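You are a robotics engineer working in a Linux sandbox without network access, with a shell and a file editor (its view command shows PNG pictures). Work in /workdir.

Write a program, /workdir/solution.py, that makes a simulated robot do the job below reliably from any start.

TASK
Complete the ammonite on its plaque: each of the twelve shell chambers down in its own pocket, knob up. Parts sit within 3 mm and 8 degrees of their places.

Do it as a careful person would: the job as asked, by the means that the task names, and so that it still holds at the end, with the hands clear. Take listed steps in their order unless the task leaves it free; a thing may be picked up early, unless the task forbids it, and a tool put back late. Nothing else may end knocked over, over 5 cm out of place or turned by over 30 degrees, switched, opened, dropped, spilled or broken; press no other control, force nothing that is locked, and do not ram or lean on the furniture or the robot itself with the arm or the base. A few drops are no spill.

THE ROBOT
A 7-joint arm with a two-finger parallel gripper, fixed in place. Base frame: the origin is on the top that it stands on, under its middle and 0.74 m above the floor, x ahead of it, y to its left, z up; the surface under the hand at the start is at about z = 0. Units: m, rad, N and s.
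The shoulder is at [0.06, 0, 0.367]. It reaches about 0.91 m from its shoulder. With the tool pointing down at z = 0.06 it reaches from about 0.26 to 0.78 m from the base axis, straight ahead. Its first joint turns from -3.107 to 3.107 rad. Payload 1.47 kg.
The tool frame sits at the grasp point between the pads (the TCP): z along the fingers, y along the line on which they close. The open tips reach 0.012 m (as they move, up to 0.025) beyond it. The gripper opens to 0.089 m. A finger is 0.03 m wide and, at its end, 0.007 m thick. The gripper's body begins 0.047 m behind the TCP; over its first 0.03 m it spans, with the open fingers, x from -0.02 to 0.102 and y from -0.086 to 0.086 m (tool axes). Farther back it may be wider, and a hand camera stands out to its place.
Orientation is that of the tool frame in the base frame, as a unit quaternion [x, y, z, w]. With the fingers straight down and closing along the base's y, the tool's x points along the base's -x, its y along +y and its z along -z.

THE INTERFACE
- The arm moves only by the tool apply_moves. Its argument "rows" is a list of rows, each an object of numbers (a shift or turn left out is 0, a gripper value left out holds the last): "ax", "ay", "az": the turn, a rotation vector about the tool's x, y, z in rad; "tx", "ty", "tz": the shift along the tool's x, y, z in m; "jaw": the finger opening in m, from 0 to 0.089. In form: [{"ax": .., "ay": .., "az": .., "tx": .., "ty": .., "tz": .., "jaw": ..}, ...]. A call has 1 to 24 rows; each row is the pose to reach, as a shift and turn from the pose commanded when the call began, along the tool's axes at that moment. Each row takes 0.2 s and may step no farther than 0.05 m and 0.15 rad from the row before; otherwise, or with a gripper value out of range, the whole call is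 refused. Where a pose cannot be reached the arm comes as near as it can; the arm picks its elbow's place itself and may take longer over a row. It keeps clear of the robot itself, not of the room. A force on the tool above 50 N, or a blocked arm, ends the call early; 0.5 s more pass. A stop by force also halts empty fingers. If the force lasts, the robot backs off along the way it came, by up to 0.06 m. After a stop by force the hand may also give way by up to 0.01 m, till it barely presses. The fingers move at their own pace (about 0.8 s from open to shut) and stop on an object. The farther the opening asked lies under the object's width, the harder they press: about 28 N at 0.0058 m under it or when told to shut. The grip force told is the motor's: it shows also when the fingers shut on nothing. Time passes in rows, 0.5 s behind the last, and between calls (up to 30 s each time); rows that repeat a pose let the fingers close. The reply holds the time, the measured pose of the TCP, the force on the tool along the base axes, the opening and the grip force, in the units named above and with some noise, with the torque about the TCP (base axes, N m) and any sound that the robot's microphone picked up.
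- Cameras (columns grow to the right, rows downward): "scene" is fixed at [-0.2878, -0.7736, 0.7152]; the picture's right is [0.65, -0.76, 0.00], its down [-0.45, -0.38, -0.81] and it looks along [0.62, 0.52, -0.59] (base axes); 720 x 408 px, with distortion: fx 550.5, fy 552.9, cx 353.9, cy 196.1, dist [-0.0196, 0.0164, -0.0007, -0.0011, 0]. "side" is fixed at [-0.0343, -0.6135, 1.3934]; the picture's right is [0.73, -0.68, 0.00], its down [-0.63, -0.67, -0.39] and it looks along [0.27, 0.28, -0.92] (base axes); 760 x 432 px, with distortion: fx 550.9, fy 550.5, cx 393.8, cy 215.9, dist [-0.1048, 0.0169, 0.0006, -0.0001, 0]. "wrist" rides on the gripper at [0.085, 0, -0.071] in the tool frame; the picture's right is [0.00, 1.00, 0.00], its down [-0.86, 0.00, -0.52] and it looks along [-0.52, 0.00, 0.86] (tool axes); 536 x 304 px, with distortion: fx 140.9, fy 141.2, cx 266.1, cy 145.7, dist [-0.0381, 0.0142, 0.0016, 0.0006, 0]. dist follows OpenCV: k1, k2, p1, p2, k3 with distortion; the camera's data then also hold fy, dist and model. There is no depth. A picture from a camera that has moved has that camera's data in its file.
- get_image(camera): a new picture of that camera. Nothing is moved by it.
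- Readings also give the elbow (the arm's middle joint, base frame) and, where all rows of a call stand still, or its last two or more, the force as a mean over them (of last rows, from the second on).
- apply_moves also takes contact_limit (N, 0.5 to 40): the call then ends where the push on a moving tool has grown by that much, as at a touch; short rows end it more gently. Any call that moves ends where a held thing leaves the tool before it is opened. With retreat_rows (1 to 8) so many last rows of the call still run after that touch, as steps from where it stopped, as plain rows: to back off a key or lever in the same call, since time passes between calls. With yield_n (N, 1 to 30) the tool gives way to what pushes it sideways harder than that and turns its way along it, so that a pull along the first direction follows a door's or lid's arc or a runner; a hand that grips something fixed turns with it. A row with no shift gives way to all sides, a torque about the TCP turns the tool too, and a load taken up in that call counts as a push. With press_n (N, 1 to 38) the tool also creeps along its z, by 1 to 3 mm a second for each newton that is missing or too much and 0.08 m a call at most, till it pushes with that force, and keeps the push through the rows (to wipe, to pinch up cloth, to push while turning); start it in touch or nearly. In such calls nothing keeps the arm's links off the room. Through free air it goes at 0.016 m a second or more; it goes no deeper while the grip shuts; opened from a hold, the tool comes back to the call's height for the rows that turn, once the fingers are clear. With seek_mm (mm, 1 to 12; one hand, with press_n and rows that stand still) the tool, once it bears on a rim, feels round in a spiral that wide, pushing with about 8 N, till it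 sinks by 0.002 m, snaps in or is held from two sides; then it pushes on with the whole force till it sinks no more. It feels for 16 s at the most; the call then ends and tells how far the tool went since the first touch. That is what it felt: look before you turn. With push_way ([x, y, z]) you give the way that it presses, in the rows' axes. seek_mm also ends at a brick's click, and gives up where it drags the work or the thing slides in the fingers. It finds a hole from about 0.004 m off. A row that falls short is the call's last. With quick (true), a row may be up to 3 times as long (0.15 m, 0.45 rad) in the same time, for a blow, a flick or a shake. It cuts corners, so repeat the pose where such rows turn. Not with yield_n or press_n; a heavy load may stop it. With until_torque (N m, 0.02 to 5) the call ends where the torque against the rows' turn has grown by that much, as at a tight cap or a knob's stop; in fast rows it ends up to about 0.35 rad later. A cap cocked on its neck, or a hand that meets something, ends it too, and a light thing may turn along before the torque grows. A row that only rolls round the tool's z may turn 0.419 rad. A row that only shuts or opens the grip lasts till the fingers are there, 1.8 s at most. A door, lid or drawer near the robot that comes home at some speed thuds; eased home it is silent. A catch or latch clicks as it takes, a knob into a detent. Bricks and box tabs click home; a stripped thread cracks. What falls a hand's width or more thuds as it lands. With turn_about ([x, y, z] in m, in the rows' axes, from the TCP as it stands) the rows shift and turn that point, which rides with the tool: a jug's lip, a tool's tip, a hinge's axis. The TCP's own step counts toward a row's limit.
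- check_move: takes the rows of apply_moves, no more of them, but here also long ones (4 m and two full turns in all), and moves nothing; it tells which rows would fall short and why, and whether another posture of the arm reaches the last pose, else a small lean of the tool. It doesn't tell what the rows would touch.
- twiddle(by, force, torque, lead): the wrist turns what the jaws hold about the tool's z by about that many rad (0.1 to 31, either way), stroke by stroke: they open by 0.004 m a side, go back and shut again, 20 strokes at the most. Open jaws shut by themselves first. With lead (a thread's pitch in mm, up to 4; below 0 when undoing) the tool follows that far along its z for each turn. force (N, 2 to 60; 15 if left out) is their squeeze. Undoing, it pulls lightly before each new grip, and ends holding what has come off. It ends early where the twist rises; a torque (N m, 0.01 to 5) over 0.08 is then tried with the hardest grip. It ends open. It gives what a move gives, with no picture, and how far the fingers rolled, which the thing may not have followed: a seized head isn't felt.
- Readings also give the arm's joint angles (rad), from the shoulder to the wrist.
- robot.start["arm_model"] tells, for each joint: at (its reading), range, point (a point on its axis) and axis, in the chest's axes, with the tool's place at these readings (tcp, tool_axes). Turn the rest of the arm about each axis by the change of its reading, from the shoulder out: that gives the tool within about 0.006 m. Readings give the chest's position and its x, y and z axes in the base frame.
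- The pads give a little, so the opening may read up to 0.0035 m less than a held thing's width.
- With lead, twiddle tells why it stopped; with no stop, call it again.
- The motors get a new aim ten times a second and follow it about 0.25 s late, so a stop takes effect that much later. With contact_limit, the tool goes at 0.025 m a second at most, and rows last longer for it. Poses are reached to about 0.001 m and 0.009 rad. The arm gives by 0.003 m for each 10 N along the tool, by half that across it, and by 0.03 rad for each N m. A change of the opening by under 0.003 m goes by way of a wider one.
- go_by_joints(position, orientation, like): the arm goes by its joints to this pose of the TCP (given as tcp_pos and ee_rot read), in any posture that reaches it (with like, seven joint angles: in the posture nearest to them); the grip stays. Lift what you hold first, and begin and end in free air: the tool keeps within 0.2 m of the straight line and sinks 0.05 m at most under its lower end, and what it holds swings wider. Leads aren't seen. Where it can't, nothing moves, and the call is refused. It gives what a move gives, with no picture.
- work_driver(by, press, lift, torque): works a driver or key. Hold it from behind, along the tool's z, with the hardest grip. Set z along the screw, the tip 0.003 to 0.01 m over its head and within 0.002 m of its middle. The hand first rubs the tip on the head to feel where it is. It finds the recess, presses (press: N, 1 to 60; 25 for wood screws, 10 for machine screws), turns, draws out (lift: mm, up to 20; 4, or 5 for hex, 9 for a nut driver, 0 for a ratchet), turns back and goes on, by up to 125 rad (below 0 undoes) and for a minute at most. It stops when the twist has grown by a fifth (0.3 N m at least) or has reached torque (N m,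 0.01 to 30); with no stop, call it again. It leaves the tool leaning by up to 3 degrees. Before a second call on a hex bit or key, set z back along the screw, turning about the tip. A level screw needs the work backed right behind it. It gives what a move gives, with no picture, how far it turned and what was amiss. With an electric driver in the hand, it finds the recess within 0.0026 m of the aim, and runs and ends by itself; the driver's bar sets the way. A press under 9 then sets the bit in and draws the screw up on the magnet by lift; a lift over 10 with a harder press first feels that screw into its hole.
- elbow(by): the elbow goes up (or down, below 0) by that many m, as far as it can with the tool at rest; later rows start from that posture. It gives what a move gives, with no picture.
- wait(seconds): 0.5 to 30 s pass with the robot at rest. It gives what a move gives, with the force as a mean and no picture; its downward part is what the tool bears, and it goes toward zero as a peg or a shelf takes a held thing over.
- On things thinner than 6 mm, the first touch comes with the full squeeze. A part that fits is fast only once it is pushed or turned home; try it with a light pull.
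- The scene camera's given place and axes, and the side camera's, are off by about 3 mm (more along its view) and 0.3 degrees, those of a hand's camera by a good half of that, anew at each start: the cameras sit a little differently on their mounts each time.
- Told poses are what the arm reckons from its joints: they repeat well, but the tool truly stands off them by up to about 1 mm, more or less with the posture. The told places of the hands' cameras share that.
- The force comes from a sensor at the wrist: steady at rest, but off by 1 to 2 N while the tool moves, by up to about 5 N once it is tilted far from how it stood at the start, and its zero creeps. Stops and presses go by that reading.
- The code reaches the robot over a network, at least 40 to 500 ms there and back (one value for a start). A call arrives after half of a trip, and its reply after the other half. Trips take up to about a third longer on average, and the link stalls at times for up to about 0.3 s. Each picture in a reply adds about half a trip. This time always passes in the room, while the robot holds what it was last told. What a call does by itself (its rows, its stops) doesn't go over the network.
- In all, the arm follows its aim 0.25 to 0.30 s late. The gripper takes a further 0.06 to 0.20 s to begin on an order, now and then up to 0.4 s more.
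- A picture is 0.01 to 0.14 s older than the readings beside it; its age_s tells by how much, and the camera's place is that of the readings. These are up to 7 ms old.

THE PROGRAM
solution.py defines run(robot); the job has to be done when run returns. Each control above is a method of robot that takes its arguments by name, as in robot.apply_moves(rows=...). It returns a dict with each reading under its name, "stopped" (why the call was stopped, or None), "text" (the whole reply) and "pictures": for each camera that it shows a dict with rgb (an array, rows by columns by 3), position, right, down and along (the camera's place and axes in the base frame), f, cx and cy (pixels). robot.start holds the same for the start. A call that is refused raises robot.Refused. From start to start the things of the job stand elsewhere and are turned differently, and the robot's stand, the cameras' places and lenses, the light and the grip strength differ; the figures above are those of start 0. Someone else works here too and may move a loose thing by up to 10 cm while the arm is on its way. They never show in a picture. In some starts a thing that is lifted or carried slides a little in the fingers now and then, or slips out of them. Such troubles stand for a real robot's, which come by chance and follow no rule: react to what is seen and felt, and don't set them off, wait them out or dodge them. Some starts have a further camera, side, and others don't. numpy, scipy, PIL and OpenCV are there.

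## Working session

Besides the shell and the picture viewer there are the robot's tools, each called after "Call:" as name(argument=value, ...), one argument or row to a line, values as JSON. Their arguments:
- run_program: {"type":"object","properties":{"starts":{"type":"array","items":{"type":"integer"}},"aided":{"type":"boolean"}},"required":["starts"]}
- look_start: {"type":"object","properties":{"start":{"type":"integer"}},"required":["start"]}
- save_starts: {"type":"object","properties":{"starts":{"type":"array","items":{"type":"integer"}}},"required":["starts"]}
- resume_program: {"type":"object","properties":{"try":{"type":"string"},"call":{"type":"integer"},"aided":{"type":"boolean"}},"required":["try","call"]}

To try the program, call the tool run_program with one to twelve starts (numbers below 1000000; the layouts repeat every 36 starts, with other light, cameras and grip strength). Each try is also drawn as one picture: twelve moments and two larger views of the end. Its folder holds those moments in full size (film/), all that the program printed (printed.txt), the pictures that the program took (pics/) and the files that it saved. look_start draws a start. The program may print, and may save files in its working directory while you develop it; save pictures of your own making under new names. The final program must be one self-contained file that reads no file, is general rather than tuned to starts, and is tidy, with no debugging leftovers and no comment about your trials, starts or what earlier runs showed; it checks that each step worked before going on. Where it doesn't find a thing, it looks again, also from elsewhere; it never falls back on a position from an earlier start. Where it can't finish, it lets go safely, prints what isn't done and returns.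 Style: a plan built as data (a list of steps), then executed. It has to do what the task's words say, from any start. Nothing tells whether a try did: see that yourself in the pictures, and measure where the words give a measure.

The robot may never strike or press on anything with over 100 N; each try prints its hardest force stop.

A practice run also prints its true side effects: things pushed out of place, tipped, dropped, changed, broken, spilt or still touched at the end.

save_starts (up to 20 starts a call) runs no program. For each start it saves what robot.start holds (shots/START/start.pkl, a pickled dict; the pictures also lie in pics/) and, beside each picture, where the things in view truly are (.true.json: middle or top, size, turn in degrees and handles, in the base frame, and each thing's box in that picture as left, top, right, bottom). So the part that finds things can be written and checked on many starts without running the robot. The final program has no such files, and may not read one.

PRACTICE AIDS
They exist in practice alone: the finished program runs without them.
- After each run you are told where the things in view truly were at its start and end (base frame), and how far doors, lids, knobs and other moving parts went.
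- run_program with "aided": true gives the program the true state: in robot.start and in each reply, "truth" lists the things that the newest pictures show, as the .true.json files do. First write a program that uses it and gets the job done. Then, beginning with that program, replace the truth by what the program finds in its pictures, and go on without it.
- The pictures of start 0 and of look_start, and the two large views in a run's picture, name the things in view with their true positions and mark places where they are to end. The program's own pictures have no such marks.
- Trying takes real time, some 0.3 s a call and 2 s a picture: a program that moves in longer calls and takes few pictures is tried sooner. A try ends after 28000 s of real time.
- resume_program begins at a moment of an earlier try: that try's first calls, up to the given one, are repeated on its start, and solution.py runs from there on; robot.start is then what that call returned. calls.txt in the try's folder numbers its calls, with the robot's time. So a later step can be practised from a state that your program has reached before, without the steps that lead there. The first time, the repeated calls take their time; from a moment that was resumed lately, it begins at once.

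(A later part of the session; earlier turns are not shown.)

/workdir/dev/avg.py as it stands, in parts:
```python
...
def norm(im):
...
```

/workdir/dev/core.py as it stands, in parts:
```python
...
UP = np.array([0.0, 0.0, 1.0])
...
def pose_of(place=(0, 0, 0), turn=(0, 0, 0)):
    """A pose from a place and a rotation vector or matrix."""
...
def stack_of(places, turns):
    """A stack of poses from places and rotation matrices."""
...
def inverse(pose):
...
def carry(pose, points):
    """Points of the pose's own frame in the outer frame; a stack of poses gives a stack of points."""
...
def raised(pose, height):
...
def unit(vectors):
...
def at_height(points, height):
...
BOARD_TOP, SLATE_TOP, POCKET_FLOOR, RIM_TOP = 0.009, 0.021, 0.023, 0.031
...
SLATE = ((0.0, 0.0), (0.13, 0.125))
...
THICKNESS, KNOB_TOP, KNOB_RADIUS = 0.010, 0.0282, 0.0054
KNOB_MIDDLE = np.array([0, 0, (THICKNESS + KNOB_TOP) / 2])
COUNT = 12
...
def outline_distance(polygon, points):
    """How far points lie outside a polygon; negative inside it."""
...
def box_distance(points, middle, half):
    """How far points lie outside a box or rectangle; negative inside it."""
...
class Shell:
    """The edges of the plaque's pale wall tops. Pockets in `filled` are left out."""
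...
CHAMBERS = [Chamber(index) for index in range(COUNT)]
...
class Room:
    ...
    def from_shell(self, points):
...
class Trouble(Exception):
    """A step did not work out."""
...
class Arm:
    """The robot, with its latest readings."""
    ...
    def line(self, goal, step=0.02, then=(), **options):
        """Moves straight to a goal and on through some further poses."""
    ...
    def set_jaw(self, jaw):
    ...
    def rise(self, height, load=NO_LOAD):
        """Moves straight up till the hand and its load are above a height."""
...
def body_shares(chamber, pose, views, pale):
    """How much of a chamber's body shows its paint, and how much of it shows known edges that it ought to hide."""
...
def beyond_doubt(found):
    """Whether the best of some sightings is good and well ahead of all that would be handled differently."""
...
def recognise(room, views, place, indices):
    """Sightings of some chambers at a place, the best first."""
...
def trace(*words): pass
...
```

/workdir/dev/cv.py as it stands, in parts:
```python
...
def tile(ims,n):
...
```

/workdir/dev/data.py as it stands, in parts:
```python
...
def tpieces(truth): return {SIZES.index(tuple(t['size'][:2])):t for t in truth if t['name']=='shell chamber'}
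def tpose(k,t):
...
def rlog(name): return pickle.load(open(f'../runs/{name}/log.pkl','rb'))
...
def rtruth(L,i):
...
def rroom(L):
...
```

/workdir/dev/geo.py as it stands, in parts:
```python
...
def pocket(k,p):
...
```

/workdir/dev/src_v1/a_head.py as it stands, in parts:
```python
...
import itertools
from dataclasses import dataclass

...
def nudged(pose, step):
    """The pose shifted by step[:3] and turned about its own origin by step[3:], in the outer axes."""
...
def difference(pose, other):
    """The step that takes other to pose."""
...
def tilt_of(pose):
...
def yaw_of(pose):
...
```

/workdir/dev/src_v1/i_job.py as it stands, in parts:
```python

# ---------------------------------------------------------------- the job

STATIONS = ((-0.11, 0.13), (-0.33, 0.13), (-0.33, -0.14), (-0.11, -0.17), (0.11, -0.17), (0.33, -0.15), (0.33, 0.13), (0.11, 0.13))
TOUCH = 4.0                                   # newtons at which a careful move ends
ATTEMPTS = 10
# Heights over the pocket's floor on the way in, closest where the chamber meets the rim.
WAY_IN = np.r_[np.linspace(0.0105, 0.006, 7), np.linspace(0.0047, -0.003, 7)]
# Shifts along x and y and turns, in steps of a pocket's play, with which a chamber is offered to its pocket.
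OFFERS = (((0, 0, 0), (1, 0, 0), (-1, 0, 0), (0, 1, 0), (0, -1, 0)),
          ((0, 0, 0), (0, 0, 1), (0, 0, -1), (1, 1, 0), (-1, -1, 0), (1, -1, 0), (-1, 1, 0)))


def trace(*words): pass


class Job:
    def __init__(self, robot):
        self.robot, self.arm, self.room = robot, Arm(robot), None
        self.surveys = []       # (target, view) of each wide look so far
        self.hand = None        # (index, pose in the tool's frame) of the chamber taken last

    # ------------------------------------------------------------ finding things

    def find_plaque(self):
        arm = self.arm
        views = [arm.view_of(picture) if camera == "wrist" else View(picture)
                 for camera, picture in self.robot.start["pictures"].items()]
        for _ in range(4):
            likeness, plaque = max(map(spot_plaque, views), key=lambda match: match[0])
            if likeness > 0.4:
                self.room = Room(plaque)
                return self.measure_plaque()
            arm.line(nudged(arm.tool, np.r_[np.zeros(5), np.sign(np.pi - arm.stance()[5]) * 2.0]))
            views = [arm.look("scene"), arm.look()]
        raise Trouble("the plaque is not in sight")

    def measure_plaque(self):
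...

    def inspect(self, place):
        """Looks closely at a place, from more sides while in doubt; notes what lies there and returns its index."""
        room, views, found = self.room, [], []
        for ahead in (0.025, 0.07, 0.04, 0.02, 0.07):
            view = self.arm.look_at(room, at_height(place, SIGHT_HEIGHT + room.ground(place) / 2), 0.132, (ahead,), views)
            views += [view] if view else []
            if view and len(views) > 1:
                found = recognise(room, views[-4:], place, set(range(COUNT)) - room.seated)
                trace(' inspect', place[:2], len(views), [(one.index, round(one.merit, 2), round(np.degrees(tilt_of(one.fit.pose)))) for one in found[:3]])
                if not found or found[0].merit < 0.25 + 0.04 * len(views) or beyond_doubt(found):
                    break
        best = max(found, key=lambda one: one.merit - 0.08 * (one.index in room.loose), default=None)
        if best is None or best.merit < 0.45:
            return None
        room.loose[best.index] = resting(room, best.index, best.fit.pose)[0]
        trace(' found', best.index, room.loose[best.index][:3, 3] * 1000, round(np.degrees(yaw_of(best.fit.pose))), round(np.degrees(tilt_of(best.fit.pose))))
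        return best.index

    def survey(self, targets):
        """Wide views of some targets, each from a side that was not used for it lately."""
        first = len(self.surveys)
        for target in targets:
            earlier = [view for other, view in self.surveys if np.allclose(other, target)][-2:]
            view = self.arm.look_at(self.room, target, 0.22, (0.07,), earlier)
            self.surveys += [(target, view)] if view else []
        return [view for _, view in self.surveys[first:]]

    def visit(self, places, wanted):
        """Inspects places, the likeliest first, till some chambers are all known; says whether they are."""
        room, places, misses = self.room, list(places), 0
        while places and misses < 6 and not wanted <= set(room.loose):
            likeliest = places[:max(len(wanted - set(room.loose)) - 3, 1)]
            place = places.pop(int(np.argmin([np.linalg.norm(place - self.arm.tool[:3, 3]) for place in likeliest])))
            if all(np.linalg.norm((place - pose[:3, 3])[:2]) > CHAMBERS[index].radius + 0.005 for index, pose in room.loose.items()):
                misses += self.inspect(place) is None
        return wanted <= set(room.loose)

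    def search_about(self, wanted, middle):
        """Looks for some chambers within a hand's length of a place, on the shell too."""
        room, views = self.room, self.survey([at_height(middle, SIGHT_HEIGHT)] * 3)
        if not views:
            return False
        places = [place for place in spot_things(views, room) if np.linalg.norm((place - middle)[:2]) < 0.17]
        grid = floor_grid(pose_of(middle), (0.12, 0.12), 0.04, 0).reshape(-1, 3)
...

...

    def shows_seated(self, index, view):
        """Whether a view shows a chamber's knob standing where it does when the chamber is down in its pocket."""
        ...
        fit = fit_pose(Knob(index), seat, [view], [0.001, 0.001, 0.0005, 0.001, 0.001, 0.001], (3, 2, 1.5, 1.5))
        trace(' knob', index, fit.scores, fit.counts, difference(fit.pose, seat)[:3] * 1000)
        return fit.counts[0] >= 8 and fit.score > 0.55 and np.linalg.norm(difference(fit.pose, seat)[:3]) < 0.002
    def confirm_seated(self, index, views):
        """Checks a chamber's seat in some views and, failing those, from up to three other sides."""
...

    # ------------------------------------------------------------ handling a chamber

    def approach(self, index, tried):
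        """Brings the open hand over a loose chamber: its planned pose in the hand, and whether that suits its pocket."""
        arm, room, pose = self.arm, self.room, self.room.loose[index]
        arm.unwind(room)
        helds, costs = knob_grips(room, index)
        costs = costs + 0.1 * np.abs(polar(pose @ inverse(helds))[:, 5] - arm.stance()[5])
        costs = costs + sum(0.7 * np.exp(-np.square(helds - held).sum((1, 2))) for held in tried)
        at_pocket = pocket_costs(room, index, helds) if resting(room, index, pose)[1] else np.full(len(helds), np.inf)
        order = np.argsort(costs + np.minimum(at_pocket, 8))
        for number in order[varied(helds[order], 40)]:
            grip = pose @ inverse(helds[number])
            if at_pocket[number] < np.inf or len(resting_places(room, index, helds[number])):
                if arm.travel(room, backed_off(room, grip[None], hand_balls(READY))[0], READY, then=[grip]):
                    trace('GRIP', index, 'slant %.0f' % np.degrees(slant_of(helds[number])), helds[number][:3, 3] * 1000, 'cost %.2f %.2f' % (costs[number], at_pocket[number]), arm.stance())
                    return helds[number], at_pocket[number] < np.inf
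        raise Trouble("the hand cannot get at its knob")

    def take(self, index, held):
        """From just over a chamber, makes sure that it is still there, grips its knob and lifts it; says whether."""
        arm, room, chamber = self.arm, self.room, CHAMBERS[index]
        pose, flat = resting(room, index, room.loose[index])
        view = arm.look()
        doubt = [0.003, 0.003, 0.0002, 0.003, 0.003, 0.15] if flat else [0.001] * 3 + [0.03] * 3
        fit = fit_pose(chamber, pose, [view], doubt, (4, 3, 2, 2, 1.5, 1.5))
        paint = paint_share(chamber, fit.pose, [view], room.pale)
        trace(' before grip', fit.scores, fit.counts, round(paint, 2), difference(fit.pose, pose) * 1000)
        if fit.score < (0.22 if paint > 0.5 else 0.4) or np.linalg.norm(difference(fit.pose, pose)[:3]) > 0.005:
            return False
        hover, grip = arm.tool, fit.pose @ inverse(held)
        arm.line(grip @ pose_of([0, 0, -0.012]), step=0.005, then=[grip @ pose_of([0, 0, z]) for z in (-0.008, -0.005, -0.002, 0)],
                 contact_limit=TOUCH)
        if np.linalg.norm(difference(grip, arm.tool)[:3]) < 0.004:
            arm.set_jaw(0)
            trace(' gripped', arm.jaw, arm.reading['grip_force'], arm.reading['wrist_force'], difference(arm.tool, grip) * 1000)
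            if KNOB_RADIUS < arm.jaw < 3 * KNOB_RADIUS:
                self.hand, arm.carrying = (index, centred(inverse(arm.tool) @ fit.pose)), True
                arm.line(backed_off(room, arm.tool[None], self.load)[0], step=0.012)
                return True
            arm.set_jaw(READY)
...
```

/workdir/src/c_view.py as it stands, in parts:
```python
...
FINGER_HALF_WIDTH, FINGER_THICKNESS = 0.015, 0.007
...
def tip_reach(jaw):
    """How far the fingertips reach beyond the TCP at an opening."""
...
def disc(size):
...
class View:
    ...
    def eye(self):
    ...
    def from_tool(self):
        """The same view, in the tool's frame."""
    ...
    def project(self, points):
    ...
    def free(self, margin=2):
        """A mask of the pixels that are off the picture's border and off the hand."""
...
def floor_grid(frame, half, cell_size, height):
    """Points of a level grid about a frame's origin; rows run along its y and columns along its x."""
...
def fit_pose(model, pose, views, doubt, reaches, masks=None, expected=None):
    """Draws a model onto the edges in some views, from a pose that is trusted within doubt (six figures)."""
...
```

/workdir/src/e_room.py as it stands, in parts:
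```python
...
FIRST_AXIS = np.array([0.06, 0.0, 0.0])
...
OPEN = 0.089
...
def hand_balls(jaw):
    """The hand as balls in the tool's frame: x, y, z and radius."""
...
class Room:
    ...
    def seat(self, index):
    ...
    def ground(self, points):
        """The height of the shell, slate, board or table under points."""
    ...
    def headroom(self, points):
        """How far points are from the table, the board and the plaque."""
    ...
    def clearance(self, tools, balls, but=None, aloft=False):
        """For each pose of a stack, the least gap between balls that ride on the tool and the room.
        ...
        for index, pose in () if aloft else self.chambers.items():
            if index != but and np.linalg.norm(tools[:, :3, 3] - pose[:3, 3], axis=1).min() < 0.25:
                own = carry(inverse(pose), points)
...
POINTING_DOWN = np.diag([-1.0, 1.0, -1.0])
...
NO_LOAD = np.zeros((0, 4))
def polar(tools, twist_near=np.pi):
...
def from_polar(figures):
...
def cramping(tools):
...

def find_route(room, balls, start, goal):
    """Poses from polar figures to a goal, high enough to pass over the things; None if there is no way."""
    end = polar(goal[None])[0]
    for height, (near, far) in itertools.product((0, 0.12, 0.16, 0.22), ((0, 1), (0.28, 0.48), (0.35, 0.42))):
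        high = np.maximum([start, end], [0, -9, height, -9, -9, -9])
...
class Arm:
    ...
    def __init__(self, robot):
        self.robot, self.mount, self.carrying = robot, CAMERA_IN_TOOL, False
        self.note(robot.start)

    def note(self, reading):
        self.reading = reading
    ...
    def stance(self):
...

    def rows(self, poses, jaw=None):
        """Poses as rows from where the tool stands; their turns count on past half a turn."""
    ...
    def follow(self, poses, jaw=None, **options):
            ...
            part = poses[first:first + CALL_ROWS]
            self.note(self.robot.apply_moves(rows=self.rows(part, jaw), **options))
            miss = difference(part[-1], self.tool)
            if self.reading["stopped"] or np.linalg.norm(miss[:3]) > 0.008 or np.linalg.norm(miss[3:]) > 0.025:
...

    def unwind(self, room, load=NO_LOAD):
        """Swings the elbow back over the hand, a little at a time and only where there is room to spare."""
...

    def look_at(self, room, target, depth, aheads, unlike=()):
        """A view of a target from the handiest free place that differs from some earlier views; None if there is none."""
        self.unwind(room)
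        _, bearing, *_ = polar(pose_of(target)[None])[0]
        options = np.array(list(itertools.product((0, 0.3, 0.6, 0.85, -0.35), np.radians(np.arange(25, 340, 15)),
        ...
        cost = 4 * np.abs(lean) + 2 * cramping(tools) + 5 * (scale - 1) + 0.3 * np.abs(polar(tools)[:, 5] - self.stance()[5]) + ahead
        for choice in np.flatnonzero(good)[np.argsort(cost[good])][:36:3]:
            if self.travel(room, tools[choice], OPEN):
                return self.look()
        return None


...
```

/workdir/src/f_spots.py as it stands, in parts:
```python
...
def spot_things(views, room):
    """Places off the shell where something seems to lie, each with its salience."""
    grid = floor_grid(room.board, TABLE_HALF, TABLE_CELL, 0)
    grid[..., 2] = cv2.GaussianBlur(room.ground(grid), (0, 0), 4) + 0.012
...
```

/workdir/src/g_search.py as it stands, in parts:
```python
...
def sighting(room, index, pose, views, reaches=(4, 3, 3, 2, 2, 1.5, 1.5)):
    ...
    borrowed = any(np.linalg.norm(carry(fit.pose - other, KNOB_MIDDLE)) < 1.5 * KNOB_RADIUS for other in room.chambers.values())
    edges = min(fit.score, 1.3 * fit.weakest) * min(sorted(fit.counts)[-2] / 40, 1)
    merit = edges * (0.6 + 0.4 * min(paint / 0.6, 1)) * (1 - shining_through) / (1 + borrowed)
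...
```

```bash
cd /workdir; sed -i 's/1.3 \* fit.weakest/1.2 * fit.weakest/' src/g_search.py; cat > src/h_grips.py <<'E'


# ---------------------------------------------------------------- choosing how to hold a chamber

READY, LOOSENED = 0.03, 0.018                 # openings on the way to a knob and after seating it
SLANTS = np.radians([0, 15, -15, 30, -30, 45, 60, *range(75, 116, 5), *range(-115, -74, 5)])
LEANS = np.array([0, 0.27, 0.54, 0.7, 0.85, 1.08])      # how far the hand may lean to set a chamber down


def tool_turns(spins, slants):
    """Turns of a tool that points down, for all spins about the vertical and all slants that raise the camera's side."""
    return (Rotation.from_rotvec(np.outer(spins, UP)).as_matrix()[:, None] @ POINTING_DOWN
            @ Rotation.from_rotvec(np.outer(slants, [0, 1, 0])).as_matrix()).reshape(-1, 3, 3)


@dataclass
class Bite:
    """A part of a chamber that the pads can close on, in the chamber's frame."""
    turns: np.ndarray       # a stack of turns that the tool may have
    middle: np.ndarray
    width: float
    opening: float
    bearing: np.ndarray     # points between the pads; fourteen of them make a full hold
    in_the_way: np.ndarray  # points that the fingertips have to stay short of
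    cost: float


def bites(chamber):
    """The knob, the plate between its faces, and the plate from side to side."""
    spins = np.radians(np.arange(0, 360, 10))
    plate = floor_grid(np.eye(4), (chamber.radius,) * 2, 0.0025, THICKNESS).reshape(-1, 3)
    plate = plate[outline_distance(chamber.outline, plate) < 0]
    face = np.r_[plate, at_height(chamber.rim, THICKNESS), at_height(chamber.outline, THICKNESS)] + 0.0005 * UP
    yield Bite(tool_turns(spins, SLANTS), KNOB_MIDDLE, 2 * KNOB_RADIUS, READY,
               np.outer(np.arange(THICKNESS, KNOB_TOP, 0.001), UP), face, 0)
    rolls = Rotation.from_rotvec([[np.pi / 2, 0, 0], [-np.pi / 2, 0, 0]]).as_matrix()
    yield Bite((tool_turns(spins, [0])[:, None] @ rolls).reshape(-1, 3, 3), THICKNESS / 2 * UP, THICKNESS, THICKNESS + 0.012,
               at_height(plate, THICKNESS / 2), at_height(KNOB_RADIUS * chamber.ring, THICKNESS), 1.0)
    for ends in (([0, 9], [4, 5]), ([3], [6])):
        one, other = (at_height(chamber.outline[corners].mean(0), THICKNESS / 2) for corners in ends)
        across = unit(other - one)
        extent = (chamber.outline - one[:2]) @ across[:2]
        middle = one + across * (extent.min() + extent.max()) / 2
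        turns = tool_turns(np.arctan2(across[1], across[0]) + np.array([1, -1]) * np.pi / 2, np.radians(np.arange(0, 360, 10)))
        yield Bite(turns, middle, np.ptp(extent), min(np.ptp(extent) + 0.014, OPEN),
                   middle + np.outer(np.arange(-4.5, 5) * 0.001, UP), np.zeros((0, 3)), 0.5)


@dataclass
class Grip:
    index: int
    bite: Bite
    held: np.ndarray        # the chamber's pose in the tool's frame
    direct: bool            # whether the chamber can go straight into its pocket

    @property
    def load(self):
        """The held chamber as balls in the tool's frame, with room for it to slide."""
        corners = carry(self.held, CHAMBERS[self.index].corners)
        return np.c_[corners, np.full(len(corners), 0.004)]


def backed_off(room, tools, balls):
    """A stack of tool poses, drawn back along the fingers till some balls clear all things."""
    lowest = (carry(tools, balls[:, :3])[..., 2] - balls[:, 3]).min(1)
    distance = np.maximum(room.top + 0.004 - lowest, 0.03) / -tools[:, 2, 2]
    return stack_of(tools[:, :3, 3] - distance[:, None] * tools[:, :3, 2], tools[:, :3, :3])


def awkwardness(tools, gaps):
    """A cost for tool poses with little room about them or with a joint near its end."""
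    return 150 * np.maximum(0.006 - gaps, 0) + np.maximum(np.abs(polar(tools)[:, 5] - np.pi) - 2.2, 0) + 0.5 * cramping(tools) ** 2


def ways_to_bite(room, index, bite):
    """The ways to close on a part of a loose chamber: a stack of its poses in the tool's frame, and the cost of each."""
    pose, tip, hand = room.loose[index], tip_reach(bite.width), hand_balls(bite.opening)
    turns, offsets = bite.turns[bite.turns[:, :, 2] @ pose[2, :3] < -0.62], np.arange(-11, 12) * 0.002
    turns, offsets = np.repeat(turns, len(offsets), 0), np.tile(offsets, len(turns))

    # The fingers go in till they have a full hold, or nearly touch the rest of the chamber or the ground.
    depths = np.full(len(turns), 0.012)
    for points, allowance in ((bite.bearing, 0.016), (bite.in_the_way, -0.0013)):
        points = (points - bite.middle) @ turns
        under = np.abs(points[..., 0] + offsets[:, None]) < FINGER_HALF_WIDTH + 0.0015
        depths = np.minimum(depths, np.where(under, points[..., 2] + allowance, 1).min(1, initial=1))
    tools = pose @ stack_of(bite.middle - np.einsum("nij,nj->ni", turns, np.c_[offsets, 0 * depths, tip - depths]), turns)
    fingers = np.r_[hand, hand_balls(bite.width)]
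    lack = np.maximum(0.002 - room.headroom(carry(tools, fingers[fingers[:, 3] == 0, :3])).min(1), 0)
    tools[:, :3, 3] += (lack / tools[:, 2, 2])[:, None] * tools[:, :3, 2]

    helds = inverse(tools) @ pose
    points = carry(helds, bite.bearing)
    hold = ((np.abs(points[..., 0]) < FINGER_HALF_WIDTH - 0.0015) & (points[..., 2] < tip - 0.0015)).sum(1) / 14
    good = (hold > 0.4) & within_reach(tools)
    tools, helds, hold, offsets = (part[good] for part in (tools, helds, hold, offsets))
    hovers = backed_off(room, tools, hand)
    gap = np.min([room.clearance(poses, hand, but=index) for poses in (tools, (tools + hovers) / 2, hovers)], axis=0)
    lean = np.arccos(np.clip(-tools[:, 2, 2], -1, 1))
    upright = (helds[:, 2, 2] < -0.9) & (bite.cost == 0)
    costs = (bite.cost + 2.1 * np.maximum(1 - hold, 0) + 1.5 * lean + awkwardness(tools, gap)
             + np.where(upright, 40 * np.abs(offsets - 0.008) + np.abs(helds[:, 0, 2]), 10 * np.abs(offsets)))
    good = (gap > 0.0005) & within_reach(hovers)
    return helds[good], costs[good]


def pocket_costs(room, index, helds):
    """What each way to hold a chamber by its knob costs at its pocket; infinite where it won't do."""
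    tools = room.seat(index) @ inverse(helds)
    gaps = room.clearance(tools, hand_balls(LOOSENED), but=index)
    good = (gaps > 0.001) & within_reach(tools) & within_reach(raised(tools, 0.04)) & (helds[:, 2, 2] < -0.95)
    rims = carry(helds, at_height(CHAMBERS[index].rim, THICKNESS))
    shown = ((rims[..., 0] > FINGER_HALF_WIDTH) | (np.abs(rims[..., 1]) > 0.016)).mean(1)
    return np.where(good, awkwardness(tools, gaps) + 2 * (1 - shown), np.inf)


def righting(index, bite, helds):
    """For each way to hold a chamber and each lean towards upright: the tool's turn, and what setting it down so costs."""
    tilts = np.arccos(np.clip(-helds[:, 2, 2], -1, 1))[:, None]
    leans = np.minimum(tilts, LEANS)
    axes = unit(np.cross(helds[:, :3, 2], -UP))[:, None]
    turns = POINTING_DOWN @ Rotation.from_rotvec((axes * leans[..., None]).reshape(-1, 3)).as_matrix().reshape(-1, len(LEANS), 3, 3)
    hand = hand_balls(bite.opening)
    lowest = np.einsum("nlk,nck->nlc", turns[:, :, 2], carry(helds, CHAMBERS[index].corners)).min(-1)
    drop = np.maximum(0.002 + lowest - (turns[:, :, 2] @ hand[:, :3].T - hand[:, 3]).min(-1), 0)
    costs = 0.7 * (tilts - leans) + 3 * np.clip(tilts - leans - 0.55, 0, 1) + 100 * drop
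    return turns, np.where((drop < 0.007) & (tilts > np.r_[-1, LEANS[:-1]]), costs, np.inf)


def resting_places(room, grip):
    """Tool poses that set a held chamber down on a free part of the board, as upright as can be; the handiest first."""
    chamber, hand = CHAMBERS[grip.index], hand_balls(grip.bite.opening)
    spots = carry(room.board, at_height(list(itertools.product((-0.32, -0.26, -0.2, 0.2, 0.26, 0.32), np.linspace(-0.09, 0.11, 5))), 0))
    room_about = np.min([np.minimum(box_distance(carry(inverse(room.plaque), spots), *SLATE) - chamber.radius + 0.02, 0.05)] + [
        np.linalg.norm((spots - pose[:3, 3])[:, :2], axis=1) - CHAMBERS[other].radius - chamber.radius
        for other, pose in room.loose.items() if other != grip.index], axis=0)
    radius = np.linalg.norm(spots - FIRST_AXIS, axis=1)
    (turns,), (costs,) = righting(grip.index, grip.bite, grip.held[None])
    options = itertools.product(np.flatnonzero((room_about > 0.008) & (radius > 0.26)), range(0, 360, 15), np.flatnonzero(costs < np.inf))
    spot, spin, lean = np.array(list(options), int).reshape(-1, 3).T
    tools = stack_of(spots[spot], Rotation.from_rotvec(np.outer(np.radians(spin), UP)).as_matrix() @ turns[lean])
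    corners = carry(tools @ grip.held, chamber.corners)
    tools[:, :2, 3] -= corners[..., :2].mean(1) - spots[spot, :2]
    tools[:, 2, 3] += BOARD_TOP - corners[..., 2].min(1)
    gaps = room.clearance(raised(tools, 0.006), hand, but=grip.index)
    good = (gaps > 0.0005) & within_reach(tools) & within_reach(raised(tools, 0.05))
    costs = (2 * costs[lean] + awkwardness(tools, gaps) + 30 * (0.05 - room_about[spot]) + 3 * np.abs(radius[spot] - 0.42)
             + np.abs(polar(tools)[:, 3]))
    return tools[good][np.argsort(costs[good])]


def varied(poses, count):
    """The numbers of up to count poses of a stack, in its order, leaving out those much like an earlier one."""
    numbers = []
    for number, pose in enumerate(poses):
        unlike = np.abs(poses[numbers] - pose).reshape(-1, 16).max(1, initial=0) > 0.22
        unlike |= np.linalg.norm(poses[numbers, :3, 3] - pose[:3, 3], axis=-1) > 0.08
        if unlike.all():
            numbers.append(number)
        if len(numbers) == count:
            break
    return numbers


def best_grips(room, index, twist, tried):
    """Grips on a loose chamber, the best first; those like one that was tried already rank lower."""
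    pose, ranked = room.loose[index], []
    for bite in bites(CHAMBERS[index]):
        helds, costs = ways_to_bite(room, index, bite)
        costs = costs + 0.1 * np.abs(polar(pose @ inverse(helds))[:, 5] - twist)
        costs = costs + sum(0.7 * np.exp(-np.square(helds - grip.held).sum((1, 2))) for grip in tried)
        direct = pocket_costs(room, index, helds) + (0 if bite.cost == 0 and resting(room, index, pose)[1] else np.inf)
        costs = costs + np.where(direct < np.inf, direct, 8 + righting(index, bite, helds)[1].min(1))
        order = np.argsort(costs)[:np.isfinite(costs).sum()]
        ranked += [(costs[number], Grip(index, bite, helds[number], direct[number] < np.inf)) for number in order[varied(helds[order], 25)]]
    return [grip for _, grip in sorted(ranked, key=lambda entry: entry[0])]


def centred(held):
    """A chamber's pose in the tool's frame, once the pads have brought its knob between them."""
    axis = held[:3, 2]
    turn = pose_of(turn=np.cross(axis, unit(axis * [1, 0, 1])))[:3, :3] @ held[:3, :3]
    return pose_of(carry(held, KNOB_MIDDLE) * [1, 0, 1] - turn @ KNOB_MIDDLE, turn)
E
python - <<'E'
def sub(f,a,b):
    s=open(f).read(); assert s.count(a)==1,(f,a,s.count(a)); open(f,'w').write(s.replace(a,b))
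f='/workdir/src/e_room.py'
sub(f,"np.linalg.norm(tools[:, :3, 3] - pose[:3, 3], axis=1).min() < 0.25","np.linalg.norm(tools[:, :3, 3] - pose[:3, 3], axis=1).min(initial=1) < 0.25")
sub(f,'''def find_route(room, balls, start, goal):
    """Poses from polar figures to a goal, high enough to pass over the things; None if there is no way."""
    end = polar(goal[None])[0]
''','''def find_route(room, balls, start, end):
    """Poses between two sets of polar figures, high enough to pass over the things; None if there is no way."""
''')
s=open(f).read()
a=s.index('    def unwind(self'); b=s.index('    def look_at(self')
s=s[:a]+'''    def go_by_joints(self, pose, like):
        """Goes to a pose in a posture like some joint angles; says whether the robot took the order."""
        try:
            self.note(self.robot.go_by_joints(position=pose[:3, 3].tolist(), like=list(map(float, like)),
                                              orientation=Rotation.from_matrix(pose[:3, :3]).as_quat().tolist()))
        except self.robot.Refused:
            return False
        return True

    def reset(self, room, load=NO_LOAD):
        """Rises to where there is room to swing, and takes the arm's plainest posture there."""
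        _, bearing, _, _, _, twist = self.stance()
        for turn in (0, 0.3, -0.3, 0.6, -0.6, 1, -1):
            end = np.array([0.38, bearing + turn, 0.3, 0, 0, twist])
            roomy = room.clearance(from_polar(end[None]), np.array([[0, 0, 0, 0.22]]), aloft=True)[0] > 0
            if roomy and self.route(room, end, load=load):
                self.go_by_joints(from_polar(np.r_[end[:5], np.pi][None])[0], [end[1], -0.1, 0, 2.3, 0, 0.8, 0])
                trace(' reset', np.array(self.reading["joint angles"]))
                return

    def unwind(self, room, load=NO_LOAD):
        """Turns a flipped wrist back, and swings the elbow back over the hand where there is room to spare."""
        if abs(self.reading["joint angles"][4]) > 1.3 and np.hypot(*self.stance()[3:5]) < 0.4:
            self.reset(room, load)
        for _ in range(4):
            radius, _, _, *lean, _ = self.stance()
            joints = np.array(self.reading["joint angles"])
            roomy = room.clearance(self.tool[None], np.r_[hand_balls(self.jaw), load], aloft=True)[0] > 0.008
            if abs(joints[2]) < 0.3 or not (roomy and 0.26 < radius < 0.62 and np.hypot(*lean) < 0.4):
                return
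            joints[[0, 2]] += np.clip(joints[2], -0.6, 0.6) * np.array([1, -1])
            if not self.go_by_joints(self.tool, joints):
                return

    def route(self, room, end, jaw=None, load=NO_LOAD, then=()):
        """Goes to polar figures by a clear route, if there is one from which some further poses are in reach; says whether."""
        poses = find_route(room, np.r_[hand_balls(self.jaw), hand_balls(jaw or self.jaw), load], self.stance(), end)
        return poses is not None and self.can_follow(poses, then) and self.follow([*poses, poses[-1]], jaw)

    def stand_off(self, room, toward, load=NO_LOAD):
        """Takes an easy posture over the table, at the bearing and twist of some polar figures."""
        radius, bearing, height, _, _, twist = toward
        end = np.array([np.clip(radius, 0.33, 0.55), bearing, max(height, 0.14), 0, 0, np.clip(twist, 0.4, 2 * np.pi - 0.4)])
        if self.route(room, end, load=load):
            self.unwind(room, load)

    def travel(self, room, goal, jaw=None, load=NO_LOAD, then=()):
        """Goes to a pose as route does, but by way of an easy posture where the arm has to fold tightly."""
        end = polar(goal[None])[0]
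        askew = abs(end[5] - self.stance()[5]) > 0.6 or abs(self.reading["joint angles"][2]) > 0.4
        if askew and cramping(np.array([goal, *then])).max() > 0.3:
            self.stand_off(room, end, load)
        start = self.tool
        if self.route(room, end, jaw, load, then):
            return True
        if start is not self.tool:
            self.stand_off(room, self.stance(), load)
        return False

    def first_of(self, room, options, go, load=NO_LOAD):
        """The first of some options that the arm can go to, if need be from its plainest posture; None if there is none."""
        self.unwind(room, load)
        chosen = next(filter(go, options), None)
        if chosen is None and len(options):
            self.reset(room, load)
            chosen = next(filter(go, options), None)
        return chosen

'''+s[b:]
open(f,'w').write(s)
sub(f,'''        self.unwind(room)
        _, bearing, *_ = polar(pose_of(target)''','''        _, bearing, *_ = polar(pose_of(target)''')
sub(f,'''        for choice in np.flatnonzero(good)[np.argsort(cost[good])][:36:3]:
            if self.travel(room, tools[choice], OPEN):
                return self.look()
        return None
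''','''        chosen = self.first_of(room, tools[good][np.argsort(cost[good])][:36:3], lambda tool: self.travel(room, tool, OPEN))
        return None if chosen is None else self.look()
''')
sub(f,'''            self.note(self.robot.apply_moves(rows=self.rows(part, jaw), **options))
''','''            self.trail = np.array([*self.trail[-2:], *np.array(part)[:, :3, 3]])
            self.note(self.robot.apply_moves(rows=self.rows(part, jaw), **options))
''')
sub(f,'''        self.note(robot.start)
''','''        self.note(robot.start)
        self.trail = self.tool[None, :3, 3]     # the places that the latest move was to pass
''')
sub(f,'''    def rows(self, poses, jaw=None):''','''    def moment_ago(self):
        """Where the tool was about a row and a half before it stopped."""
        row = np.linalg.norm(self.trail - self.tool[:3, 3], axis=1).argmin()
        return self.tool[:3, 3] + self.trail[[max(row - 2, 0), max(row - 1, 0)]].mean(0) - self.trail[row]

    def rows(self, poses, jaw=None):''')
E
python -c "import scipy;print(scipy.__version__)"; python - <<'E'
from scipy.spatial.transform import Rotation as R
import numpy as np
r=R.from_rotvec(np.zeros((0,3))); print(r.as_matrix().shape, (r*R.from_matrix(np.zeros((0,3,3)))).apply([0,0,1.]).shape)
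E
```

```text
1.16.1
(0, 3, 3) (0, 3)
```

```bash
cd /workdir; python - <<'E'
s=open('src/i_job.py').read()
a=s.index('    def find_plaque(self):'); b=s.index('    def inspect(self')
plaque=s[a:b]
a=s.index('    def shows_seated('); b=s.index('    # ------------------------------------------------------------ handling')
seated=s[a:b].replace("fit.scores","round(fit.score, 2)")
new='''

# ---------------------------------------------------------------- the job

STATIONS = ((-0.11, 0.13), (-0.33, 0.13), (-0.33, -0.14), (-0.11, -0.17), (0.11, -0.17), (0.33, -0.15), (0.33, 0.13), (0.11, 0.13))
TOUCH = 4.0                                   # newtons at which a careful move ends
ATTEMPTS, TIME_LIMIT = 9, 6000
# Heights over the pocket's floor on the way in, closest where the chamber meets the rim.
WAY_IN = np.r_[np.linspace(0.0105, 0.006, 7), np.linspace(0.0047, -0.003, 7)]
# Shifts along the tool's x and y and turns, in steps of a pocket's play, with which a chamber is offered to its pocket.
OFFERS = (((0, 0, 0), (-1, 0, 0), (1, 0, 0), (0, 0, 1), (0, 0, -1), (0, 1, 0), (0, -1, 0)),
          ((0, 0, 0), (1, 1, 0), (-1, -1, 0), (1, -1, 0), (-1, 1, 0), (0, 0, 2), (0, 0, -2)))


def trace(*words): pass


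def apart(place, other):
    return np.linalg.norm((place - other)[:2])


class Job:
    def __init__(self, robot):
        self.robot, self.arm, self.room = robot, Arm(robot), None
        self.surveys = []       # (target, view) of each wide look so far
        self.bare = []          # places where a close look found nothing
        self.grip = None        # on the chamber taken last
        self.checked = False    # whether the shell was looked over since

    def mind_time(self):
        if self.arm.reading["clock"] > TIME_LIMIT:
            raise Trouble("it has taken too long")

    # ------------------------------------------------------------ finding things

'''+plaque+'''    def inspect(self, place):
        """Looks closely at a place, from more sides while in doubt, and notes the chamber that lies there."""
        room, views, found = self.room, [], []
        target = at_height(place, SIGHT_HEIGHT + room.ground(place) / 2)
        indices = set(range(COUNT)) - set(room.chambers if room.from_shell(place) < 0.03 else room.seated)
        for ahead in (0.025, 0.07, 0.04, 0.02, 0.07):
            view = self.arm.look_at(room, target, 0.132, (ahead,), views)
            views += [view] if view else []
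            if view and len(views) > 1:
                found = recognise(room, views[-4:], target, indices)
                trace(' inspect', place[:2], len(views), [(one.index, round(one.merit, 2), round(np.degrees(tilt_of(one.fit.pose)))) for one in found[:3]])
                if beyond_doubt(found) or max([one.merit for one in found] + [0.05 * len(views)]) < 0.2 + 0.05 * len(views):
                    break
        found = [one for one in found if one.merit > (0.7 if one.index in room.loose else 0.45)]
        if found:
            room.loose[found[0].index] = resting(room, found[0].index, found[0].fit.pose)[0]
            trace(' found', found[0].index, room.loose[found[0].index][:3, 3] * 1000, round(np.degrees(yaw_of(found[0].fit.pose))), round(np.degrees(tilt_of(found[0].fit.pose))))
        else:
            self.bare.append(place)

    def survey(self, targets):
        """Wide views of some targets, each from a side that was not used for it lately."""
        first = len(self.surveys)
        for target in at_height(targets, SIGHT_HEIGHT):
            earlier = [view for other, view in self.surveys if np.allclose(other, target)][-2:]
            view = self.arm.look_at(self.room, target, 0.22, (0.07,), earlier)
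            self.surveys += [(target, view)] if view else []
        return [view for _, view in self.surveys[first:]]

    def unclaimed(self, place):
        return all(apart(place, pose[:3, 3]) > CHAMBERS[index].radius + 0.003 for index, pose in self.room.loose.items())

    def spots(self, views, middle, span):
        """Places off the shell and within a span of a middle where something shows: the plain ones, and a few faint ones."""
        spots = [(salience * 0.6 ** sum(apart(place, bare) < 0.02 for bare in self.bare), place)
                 for salience, place in spot_things(views, self.room) if apart(place, middle) < span and self.unclaimed(place)]
        spots.sort(key=lambda spot: -spot[0])
        trace(' spots', [(round(float(a), 2), (1000 * b[:2]).astype(int).tolist()) for a, b in spots[:16]])
        plain = sum(salience > 0.2 for salience, _ in spots)
        return [place for _, place in spots[:plain]], [place for _, place in spots[plain:plain + 4]]

    def tour(self, places, wanted):
        """Some places, the likeliest first, but the nearest of those while many chambers are wanted."""
        while places:
            likeliest = places[:max(len(wanted - set(self.room.loose)) - 3, 1)]
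            place = places.pop(int(np.argmin([apart(place, self.arm.tool[:3, 3]) for place in likeliest])))
            if self.unclaimed(place):
                yield place

    def leads_on_shell(self, views, wanted, middle, span):
        """Places on the shell where some views seem to show a wanted chamber."""
        room, faint = self.room, []
        grid = floor_grid(room.plaque, (0.12, 0.12), 0.04, RIM_TOP).reshape(-1, 3)
        for place in sorted(grid[room.from_shell(grid) < 0.025], key=lambda place: apart(place, middle)):
            for one in recognise(room, views, place, wanted - set(room.loose))[:1] if apart(place, middle) < span else ():
                trace('  shell', place[:2], round(one.merit, 2), one.fit.pose[:2, 3])
                if one.merit > 0.45:
                    yield carry(one.fit.pose, THICKNESS * UP)
                else:
                    faint.append(one)
        for one in sorted(faint, key=lambda one: -one.merit)[:3]:
            yield carry(one.fit.pose, THICKNESS * UP)

    def leads_on_table(self, wanted):
        views = self.survey(carry(self.room.board, at_height(STATIONS, 0)))
        for places in self.spots(views, self.room.board[:3, 3], np.inf):
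            yield from self.tour(places, wanted)

    def leads(self, wanted, near):
        """Places to look at for some chambers: about a given place first, if there is one, then everywhere."""
        middle = self.room.plaque[:3, 3]
        if near is not None:
            yield near
            views = self.survey([near] * 3)
            plain, faint = self.spots(views, near, 0.2)
            yield from self.tour(plain, wanted)
            yield from self.leads_on_shell(views, wanted, near, 0.11)
            yield from self.tour(faint[:2], wanted)
        yield from self.leads_on_table(wanted)
        yield from self.leads_on_shell(self.survey([middle] * 3), wanted, middle, np.inf)

    def search(self, wanted, leads):
        """Inspects places till some chambers are all known."""
        for place in leads:
            self.mind_time()
            self.inspect(place)
            if wanted <= set(self.room.loose):
                return
        raise Trouble(f"there is no sign of chambers {sorted(index + 1 for index in wanted - set(self.room.loose))}")

    def find_chambers(self):
        self.search(set(range(COUNT)), self.leads_on_table(set(range(COUNT))))

'''+seated+'''    # ------------------------------------------------------------ handling a chamber

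    def approach(self, index, tried):
        """Brings the open hand over a loose chamber and returns the grip that it is ready for."""
        arm, room = self.arm, self.room

        def go(grip):
            tool = room.loose[index] @ inverse(grip.held)
            hover = backed_off(room, tool[None], hand_balls(grip.bite.opening))[0]
            return (grip.direct or len(resting_places(room, grip))) and arm.travel(room, hover, grip.bite.opening, then=[tool])

        grip = arm.first_of(room, best_grips(room, index, arm.stance()[5], tried)[:40], go)
        if grip is None:
            raise Trouble("the hand cannot get at it")
        trace('GRIP', index, 'direct' if grip.direct else 'bite %.1f' % grip.bite.cost, grip.held[:3, 2], grip.held[:3, 3] * 1000, arm.stance())
        return grip

    def take(self, grip):
        """From just over a chamber, makes sure that it is still there, grips it and lifts it; says whether."""
        arm, room, chamber = self.arm, self.room, CHAMBERS[grip.index]
        pose, flat = resting(room, grip.index, room.loose[grip.index])
        views = [arm.look()]
        doubt = [0.003, 0.003, 0.0002, 0.003, 0.003, 0.15] if flat else [0.001] * 3 + [0.03] * 3
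        fit = fit_pose(chamber, pose, views, doubt, (4, 3, 2, 2, 1.5, 1.5))
        paint, _ = body_shares(chamber, fit.pose, views, room.pale)
        trace(' before grip', round(fit.score, 2), fit.counts, round(paint, 2), difference(fit.pose, pose) * 1000)
        if fit.score < (0.22 if paint > 0.5 else 0.4) or np.linalg.norm(carry(fit.pose - pose, chamber.corners), axis=1).max() > 0.006:
            return False
        if flat:
            fit = fit_pose(chamber, fit.pose, views, [*doubt[:5], 0.00025 / chamber.radius], (1.5, 1.5), expected=pose)
        hover, tool = arm.tool, fit.pose @ inverse(grip.held)
        arm.line(tool @ pose_of([0, 0, -0.012]), step=0.005, then=[tool @ pose_of([0, 0, z]) for z in (-0.008, -0.005, -0.002, 0)],
                 contact_limit=TOUCH)
        if np.linalg.norm(difference(tool, arm.tool)[:3]) < 0.004:
            arm.set_jaw(0)
            trace(' gripped', arm.jaw, grip.bite.width, arm.reading['wrist_force'], difference(arm.tool, tool) * 1000)
            if abs(arm.jaw - grip.bite.width) < 0.004 + 0.1 * grip.bite.width:
                held = inverse(arm.tool) @ fit.pose
                self.grip = replace(grip, held=centred(held) if grip.direct else held)
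                arm.carrying, self.checked = True, False
                arm.line(backed_off(room, arm.tool[None], self.grip.load)[0], step=0.012)
                return True
            arm.set_jaw(grip.bite.opening)
        arm.line(hover)
        return False

    def let_go(self, jaw):
        self.arm.set_jaw(jaw)
        self.arm.line(self.arm.tool @ pose_of([0, 0, -0.025]), step=0.009)
        self.arm.rise(self.room.top + 0.012)

    def put_aside(self):
        """Sets the held chamber down on the board, upright if the grip allows, or else where it came from."""
        arm, room, grip = self.arm, self.room, self.grip

        def go(tool):
            if not arm.travel(room, raised(tool, room.top + 0.008 - carry(tool, grip.load[:, :3])[:, 2].min()), load=grip.load, then=[tool]):
                return False
            lowest = max(0.0015 - room.clearance(tool[None], hand_balls(grip.bite.opening), but=grip.index)[0], -0.005)
            trace(' aside', arm.stance(), round(np.degrees(tilt_of(tool @ grip.held))), lowest * 1000)
            arm.line(raised(tool, 0.013), step=0.005, then=[raised(tool, z) for z in np.linspace(0.012, lowest, 13)], contact_limit=TOUCH)
            trace(' down', difference(arm.tool, tool) * 1000, arm.reading['wrist_force'])
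            if difference(arm.tool, tool)[2] < 0.0115:
                return True
            arm.rise(room.top + 0.004, grip.load)
            return False

        places = resting_places(room, grip)
        if arm.first_of(room, [*places[varied(places, 30)], room.loose[grip.index] @ inverse(grip.held)], go, grip.load) is None:
            raise Trouble("there is no place to put it down")
        room.loose[grip.index] = arm.tool @ grip.held
        self.let_go(grip.bite.opening)

    def check_grip(self, view, doubted):
        """Measures anew how the chamber sits in the fingers, and notes that if it has slid or the old figures are doubted."""
        chamber, held, views = CHAMBERS[self.grip.index], self.grip.held, [view.from_tool()]
        firm = fit_pose(chamber, held, views, [0.0003] * 3 + [0.003, 0.003, 0.01], (2, 1.5, 1.5))
        guesses = [raised(held, z) @ pose_of(turn=spin * UP) for z in (0.0015, 0.0045, 0.0075) for spin in (-0.08, 0, 0.08)]
        slid = max((fit_pose(chamber, guess, views, [0.0003, 0.0003, 0.0015, 0.003, 0.01, 0.06], (3, 2, 2, 1.5, 1.5))
                    for guess in guesses), key=lambda fit: fit.score)
        trace(' in hand', round(firm.score, 2), round(slid.score, 2), difference(slid.pose, held) * 1000)
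        if slid.score > firm.score + (-0.1 if doubted else 0.08):
            self.grip.held = slid.pose

    def find_pocket(self, view):
        """The held chamber's seat as one view shows it; None if the plaque is not where it was."""
        room, grip, mask = self.room, self.grip, view.free().copy()
        for index, pose in [(grip.index, view.tool @ grip.held)] + [(index, room.seat(index)) for index in room.seated]:
            cv2.fillConvexPoly(mask, cv2.convexHull(view.project(carry(pose, CHAMBERS[index].corners)).astype(np.int32)), 0)
        fit = fit_pose(Shell(room.seated), room.plaque, [view], [0.002, 0.002, 0.001, 0.003, 0.003, 0.005],
                       (4, 3, 2, 1.5, 1.5), [cv2.erode(mask, disc(3))])
        seat = fit.pose @ CHAMBERS[grip.index].seat
        trace(' pocket', round(fit.score, 2), fit.counts, difference(seat, room.seat(grip.index)) * 1000)
        return seat if fit.score > 0.35 else None

    def insert(self):
        """Carries the held chamber to its pocket and feels it in; says whether it got down into the pocket."""
        arm, room, grip = self.arm, self.room, self.grip
        for offers in OFFERS:
            tool = room.seat(grip.index) @ inverse(grip.held)
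            if not arm.travel(room, raised(tool, room.top + 0.006 - POCKET_FLOOR), load=grip.load, then=[tool]):
                return False
            view = arm.look()
            self.check_grip(view, doubted=offers is not OFFERS[0])
            seat = self.find_pocket(view)
            if seat is None or pocket_costs(room, grip.index, grip.held[None])[0] == np.inf:
                return False
            sag = 0
            for x, y, turn in offers:
                shift = 0.0007 * np.r_[x * tool[:3, 0] + y * tool[:3, 1], 0, 0, turn / CHAMBERS[grip.index].radius]
                aim = raised(nudged(seat, shift), sag) @ inverse(grip.held)
                arm.line(raised(aim, WAY_IN[0] + 0.001), step=0.005, then=[raised(aim, z) for z in WAY_IN], contact_limit=TOUCH)
                height = difference(arm.tool, aim)[2]
                trace(' probe', (x, y, turn), difference(arm.tool, aim) * 1000, arm.reading['wrist_force'])
                if height < 0.0045:
                    return True
                if height > 0.0165 - sag:
                    break
                sag += max(height - 0.0075, 0)
            arm.rise(room.top + 0.003, grip.load)
        return False

    def carry_home(self, grip):
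        """One attempt to bring a loose chamber nearer to its seat; returns where it should be afterwards."""
        arm, room = self.arm, self.room
        try:
            if self.take(grip):
                if grip.direct and self.insert():
                    self.let_go(LOOSENED)
                    return room.seat(grip.index)[:3, 3]
                self.put_aside()
                if grip.direct:
                    self.measure_plaque()
            return carry(room.loose[grip.index], THICKNESS * UP)
        except Slipped:
            place = arm.moment_ago() + arm.tool[:3, :3] @ self.grip.held[:3, 3]
            trace('SLIPPED', arm.tool[:3, 3] * 1000, place * 1000)
            arm.rise(room.top + 0.03)
            return place

    def set_chamber(self, index, near=None):
        """Works on a chamber till it is seen to be in its seat."""
        arm, room, tried = self.arm, self.room, []
        seat = lambda: room.seat(index)[:3, 3]
        while True:
            if index not in room.loose:
                self.search({index}, self.leads({index}, near))
                if np.linalg.norm(room.loose[index][:3, 3] - seat()) < 0.003 and self.confirm_seated(index, []):
                    break
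            self.mind_time()
            if len(tried) == ATTEMPTS:
                raise Trouble("it would not go in")
            tried.append(self.approach(index, tried))
            near = self.carry_home(tried[-1])
            unmoved = apart(near, room.loose.pop(index)[:3, 3]) < 0.012
            if apart(near, seat()) < 0.01 and self.confirm_seated(index, [arm.look()]):
                break
            if unmoved and len(tried) % 4 == 0:
                self.bare.append(near)
                near = None
        room.loose.pop(index, None)
        room.seated.add(index)

    def check_shell(self):
        """Looks the shell over; a chamber that is not in its seat is set again."""
        if self.checked:
            return
        room, views = self.room, []
        for _ in range(2):
            view = self.arm.look_at(room, at_height(room.plaque[:3, 3], RIM_TOP), 0.16, (0.04,), views)
            views += [view] if view else []
        astray = [index for index in sorted(room.seated) if not self.confirm_seated(index, views)]
        room.seated -= set(astray)
        self.checked = True
        for index in astray:
            self.attempt(f"set chamber {index + 1} again", Job.set_chamber, index, room.seat(index)[:3, 3])

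    def finish_up(self):
        """Goes back to the chambers that are still loose."""
        for index in sorted(set(range(COUNT)) - self.room.seated):
            self.attempt(f"set chamber {index + 1} after all", Job.set_chamber, index)

    def stand_back(self):
        radius, bearing, _, _, _, twist = self.arm.stance()
        self.arm.rise(self.room.top + 0.012)
        self.arm.stand_off(self.room, [radius, bearing, 0.22, 0, 0, twist])

    def free_hand(self):
        """Puts a held chamber aside or, failing that, down where the hand is."""
        arm = self.arm
        with contextlib.suppress(Trouble, self.robot.Refused):
            self.put_aside()
        with contextlib.suppress(Trouble, self.robot.Refused):
            if arm.carrying:
                arm.line(raised(arm.tool, -arm.tool[2, 3]), step=0.003, contact_limit=TOUCH)
                self.let_go(self.grip.bite.opening)
        self.room.loose.pop(self.grip.index, None)

    def attempt(self, name, step, *arguments):
        """Does one step; if it fails, says why and leaves the hand empty."""
        try:
            step(self, *arguments)
        except (Trouble, self.robot.Refused) as trouble:
            print(f"Could not {name}: {trouble}.")
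            trace('TROUBLE', name, trouble)
            if self.arm.carrying:
                self.free_hand()


PLAN = [
    ("find the plaque", Job.find_plaque),
    ("find the chambers", Job.find_chambers),
    *[(f"set chamber {index + 1}", Job.set_chamber, index) for index in range(COUNT)],
    *[("finish up", Job.finish_up), ("check the shell", Job.check_shell)] * 3,
    ("stand back", Job.stand_back),
]


def run(robot):
    job = Job(robot)
    for step in PLAN:
        job.attempt(*step)
        if job.room is None:
            break
    missing = [index + 1 for index in range(COUNT) if job.room is None or index not in job.room.seated]
    print(f"Not done: chambers {missing} are not in their pockets." if missing else "All twelve chambers are in their pockets.")
'''
open('src/i_job.py','w').write(new)
def sub(f,a,b):
    s=open(f).read(); assert s.count(a)==1,(f,a,s.count(a)); open(f,'w').write(s.replace(a,b))
sub('src/a_head.py','import dataclass','import dataclass, replace')
sub('src/f_spots.py','''    grid = floor_grid(room.board, TABLE_HALF''','''    if not views:
        return []
    grid = floor_grid(room.board, TABLE_HALF''')
E
dev/mk.sh; cd dev; cat > t_grip.py <<'E'
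import sys,re
from data import *
# grip planning for the poses that were found in earlier runs
for s in sys.argv[1:]:
    L=rlog(s); room,m,V=rroom(L); seen=[]
    for i,(n,kw,r) in enumerate(L):
        if isinstance(r,str) or not r.get('truth') or i not in V: continue
        for k,t in tpieces(r['truth']).items():
            key=(k,*np.round(np.array(t['centre'])*100))
            if t['tilt']>8 and t['centre'][2]<0.06 and key not in seen and np.linalg.norm(V[i].eye-t['centre'])<0.165:
                ids=[j for j in V if i<=j<i+14 and np.linalg.norm(V[j].eye-t['centre'])<0.22][:3]
                if len(ids)<2: continue
                seen.append(key); tr=rtruth(L,i)
                room.seated={j for j,u in tr.items() if np.linalg.norm(tpose(j,u)[:3,3]-room.seat(j)[:3,3])<0.003}
                room.loose={j:tpose(j,u) for j,u in tr.items() if j not in room.seated and u['tilt']<5}
                F=recognise(room,[V[j] for j in ids],np.array(t['centre']),{k})
                if not F or F[0].merit<0.4: continue
                room.loose[k]=resting(room,k,F[0].fit.pose)[0]
                pickle.dump((k,dict(room.__dict__)),open(f'sets/pose_{s[-2:]}_{i}_{k}.pkl','wb')); print(s,i,k,t['tilt'],round(F[0].merit,2),flush=True)
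    del L,V
E
export OMP_NUM_THREADS=1; (python t_grip.py 011_start{39,40,43,44,46} 007_start{3,7,8} > /tmp/o1 2>&1 & python t_grip.py 011_start{55,59,61,64} 007_start{10,19,23,28} > /tmp/o2 2>&1; wait); cat /tmp/o1 /tmp/o2 | tr '\n' ';'
```

```text
Shell command timed out.
Tool interaction exceeded 880.0 seconds.
```

```bash

```

```text
(no output)
```

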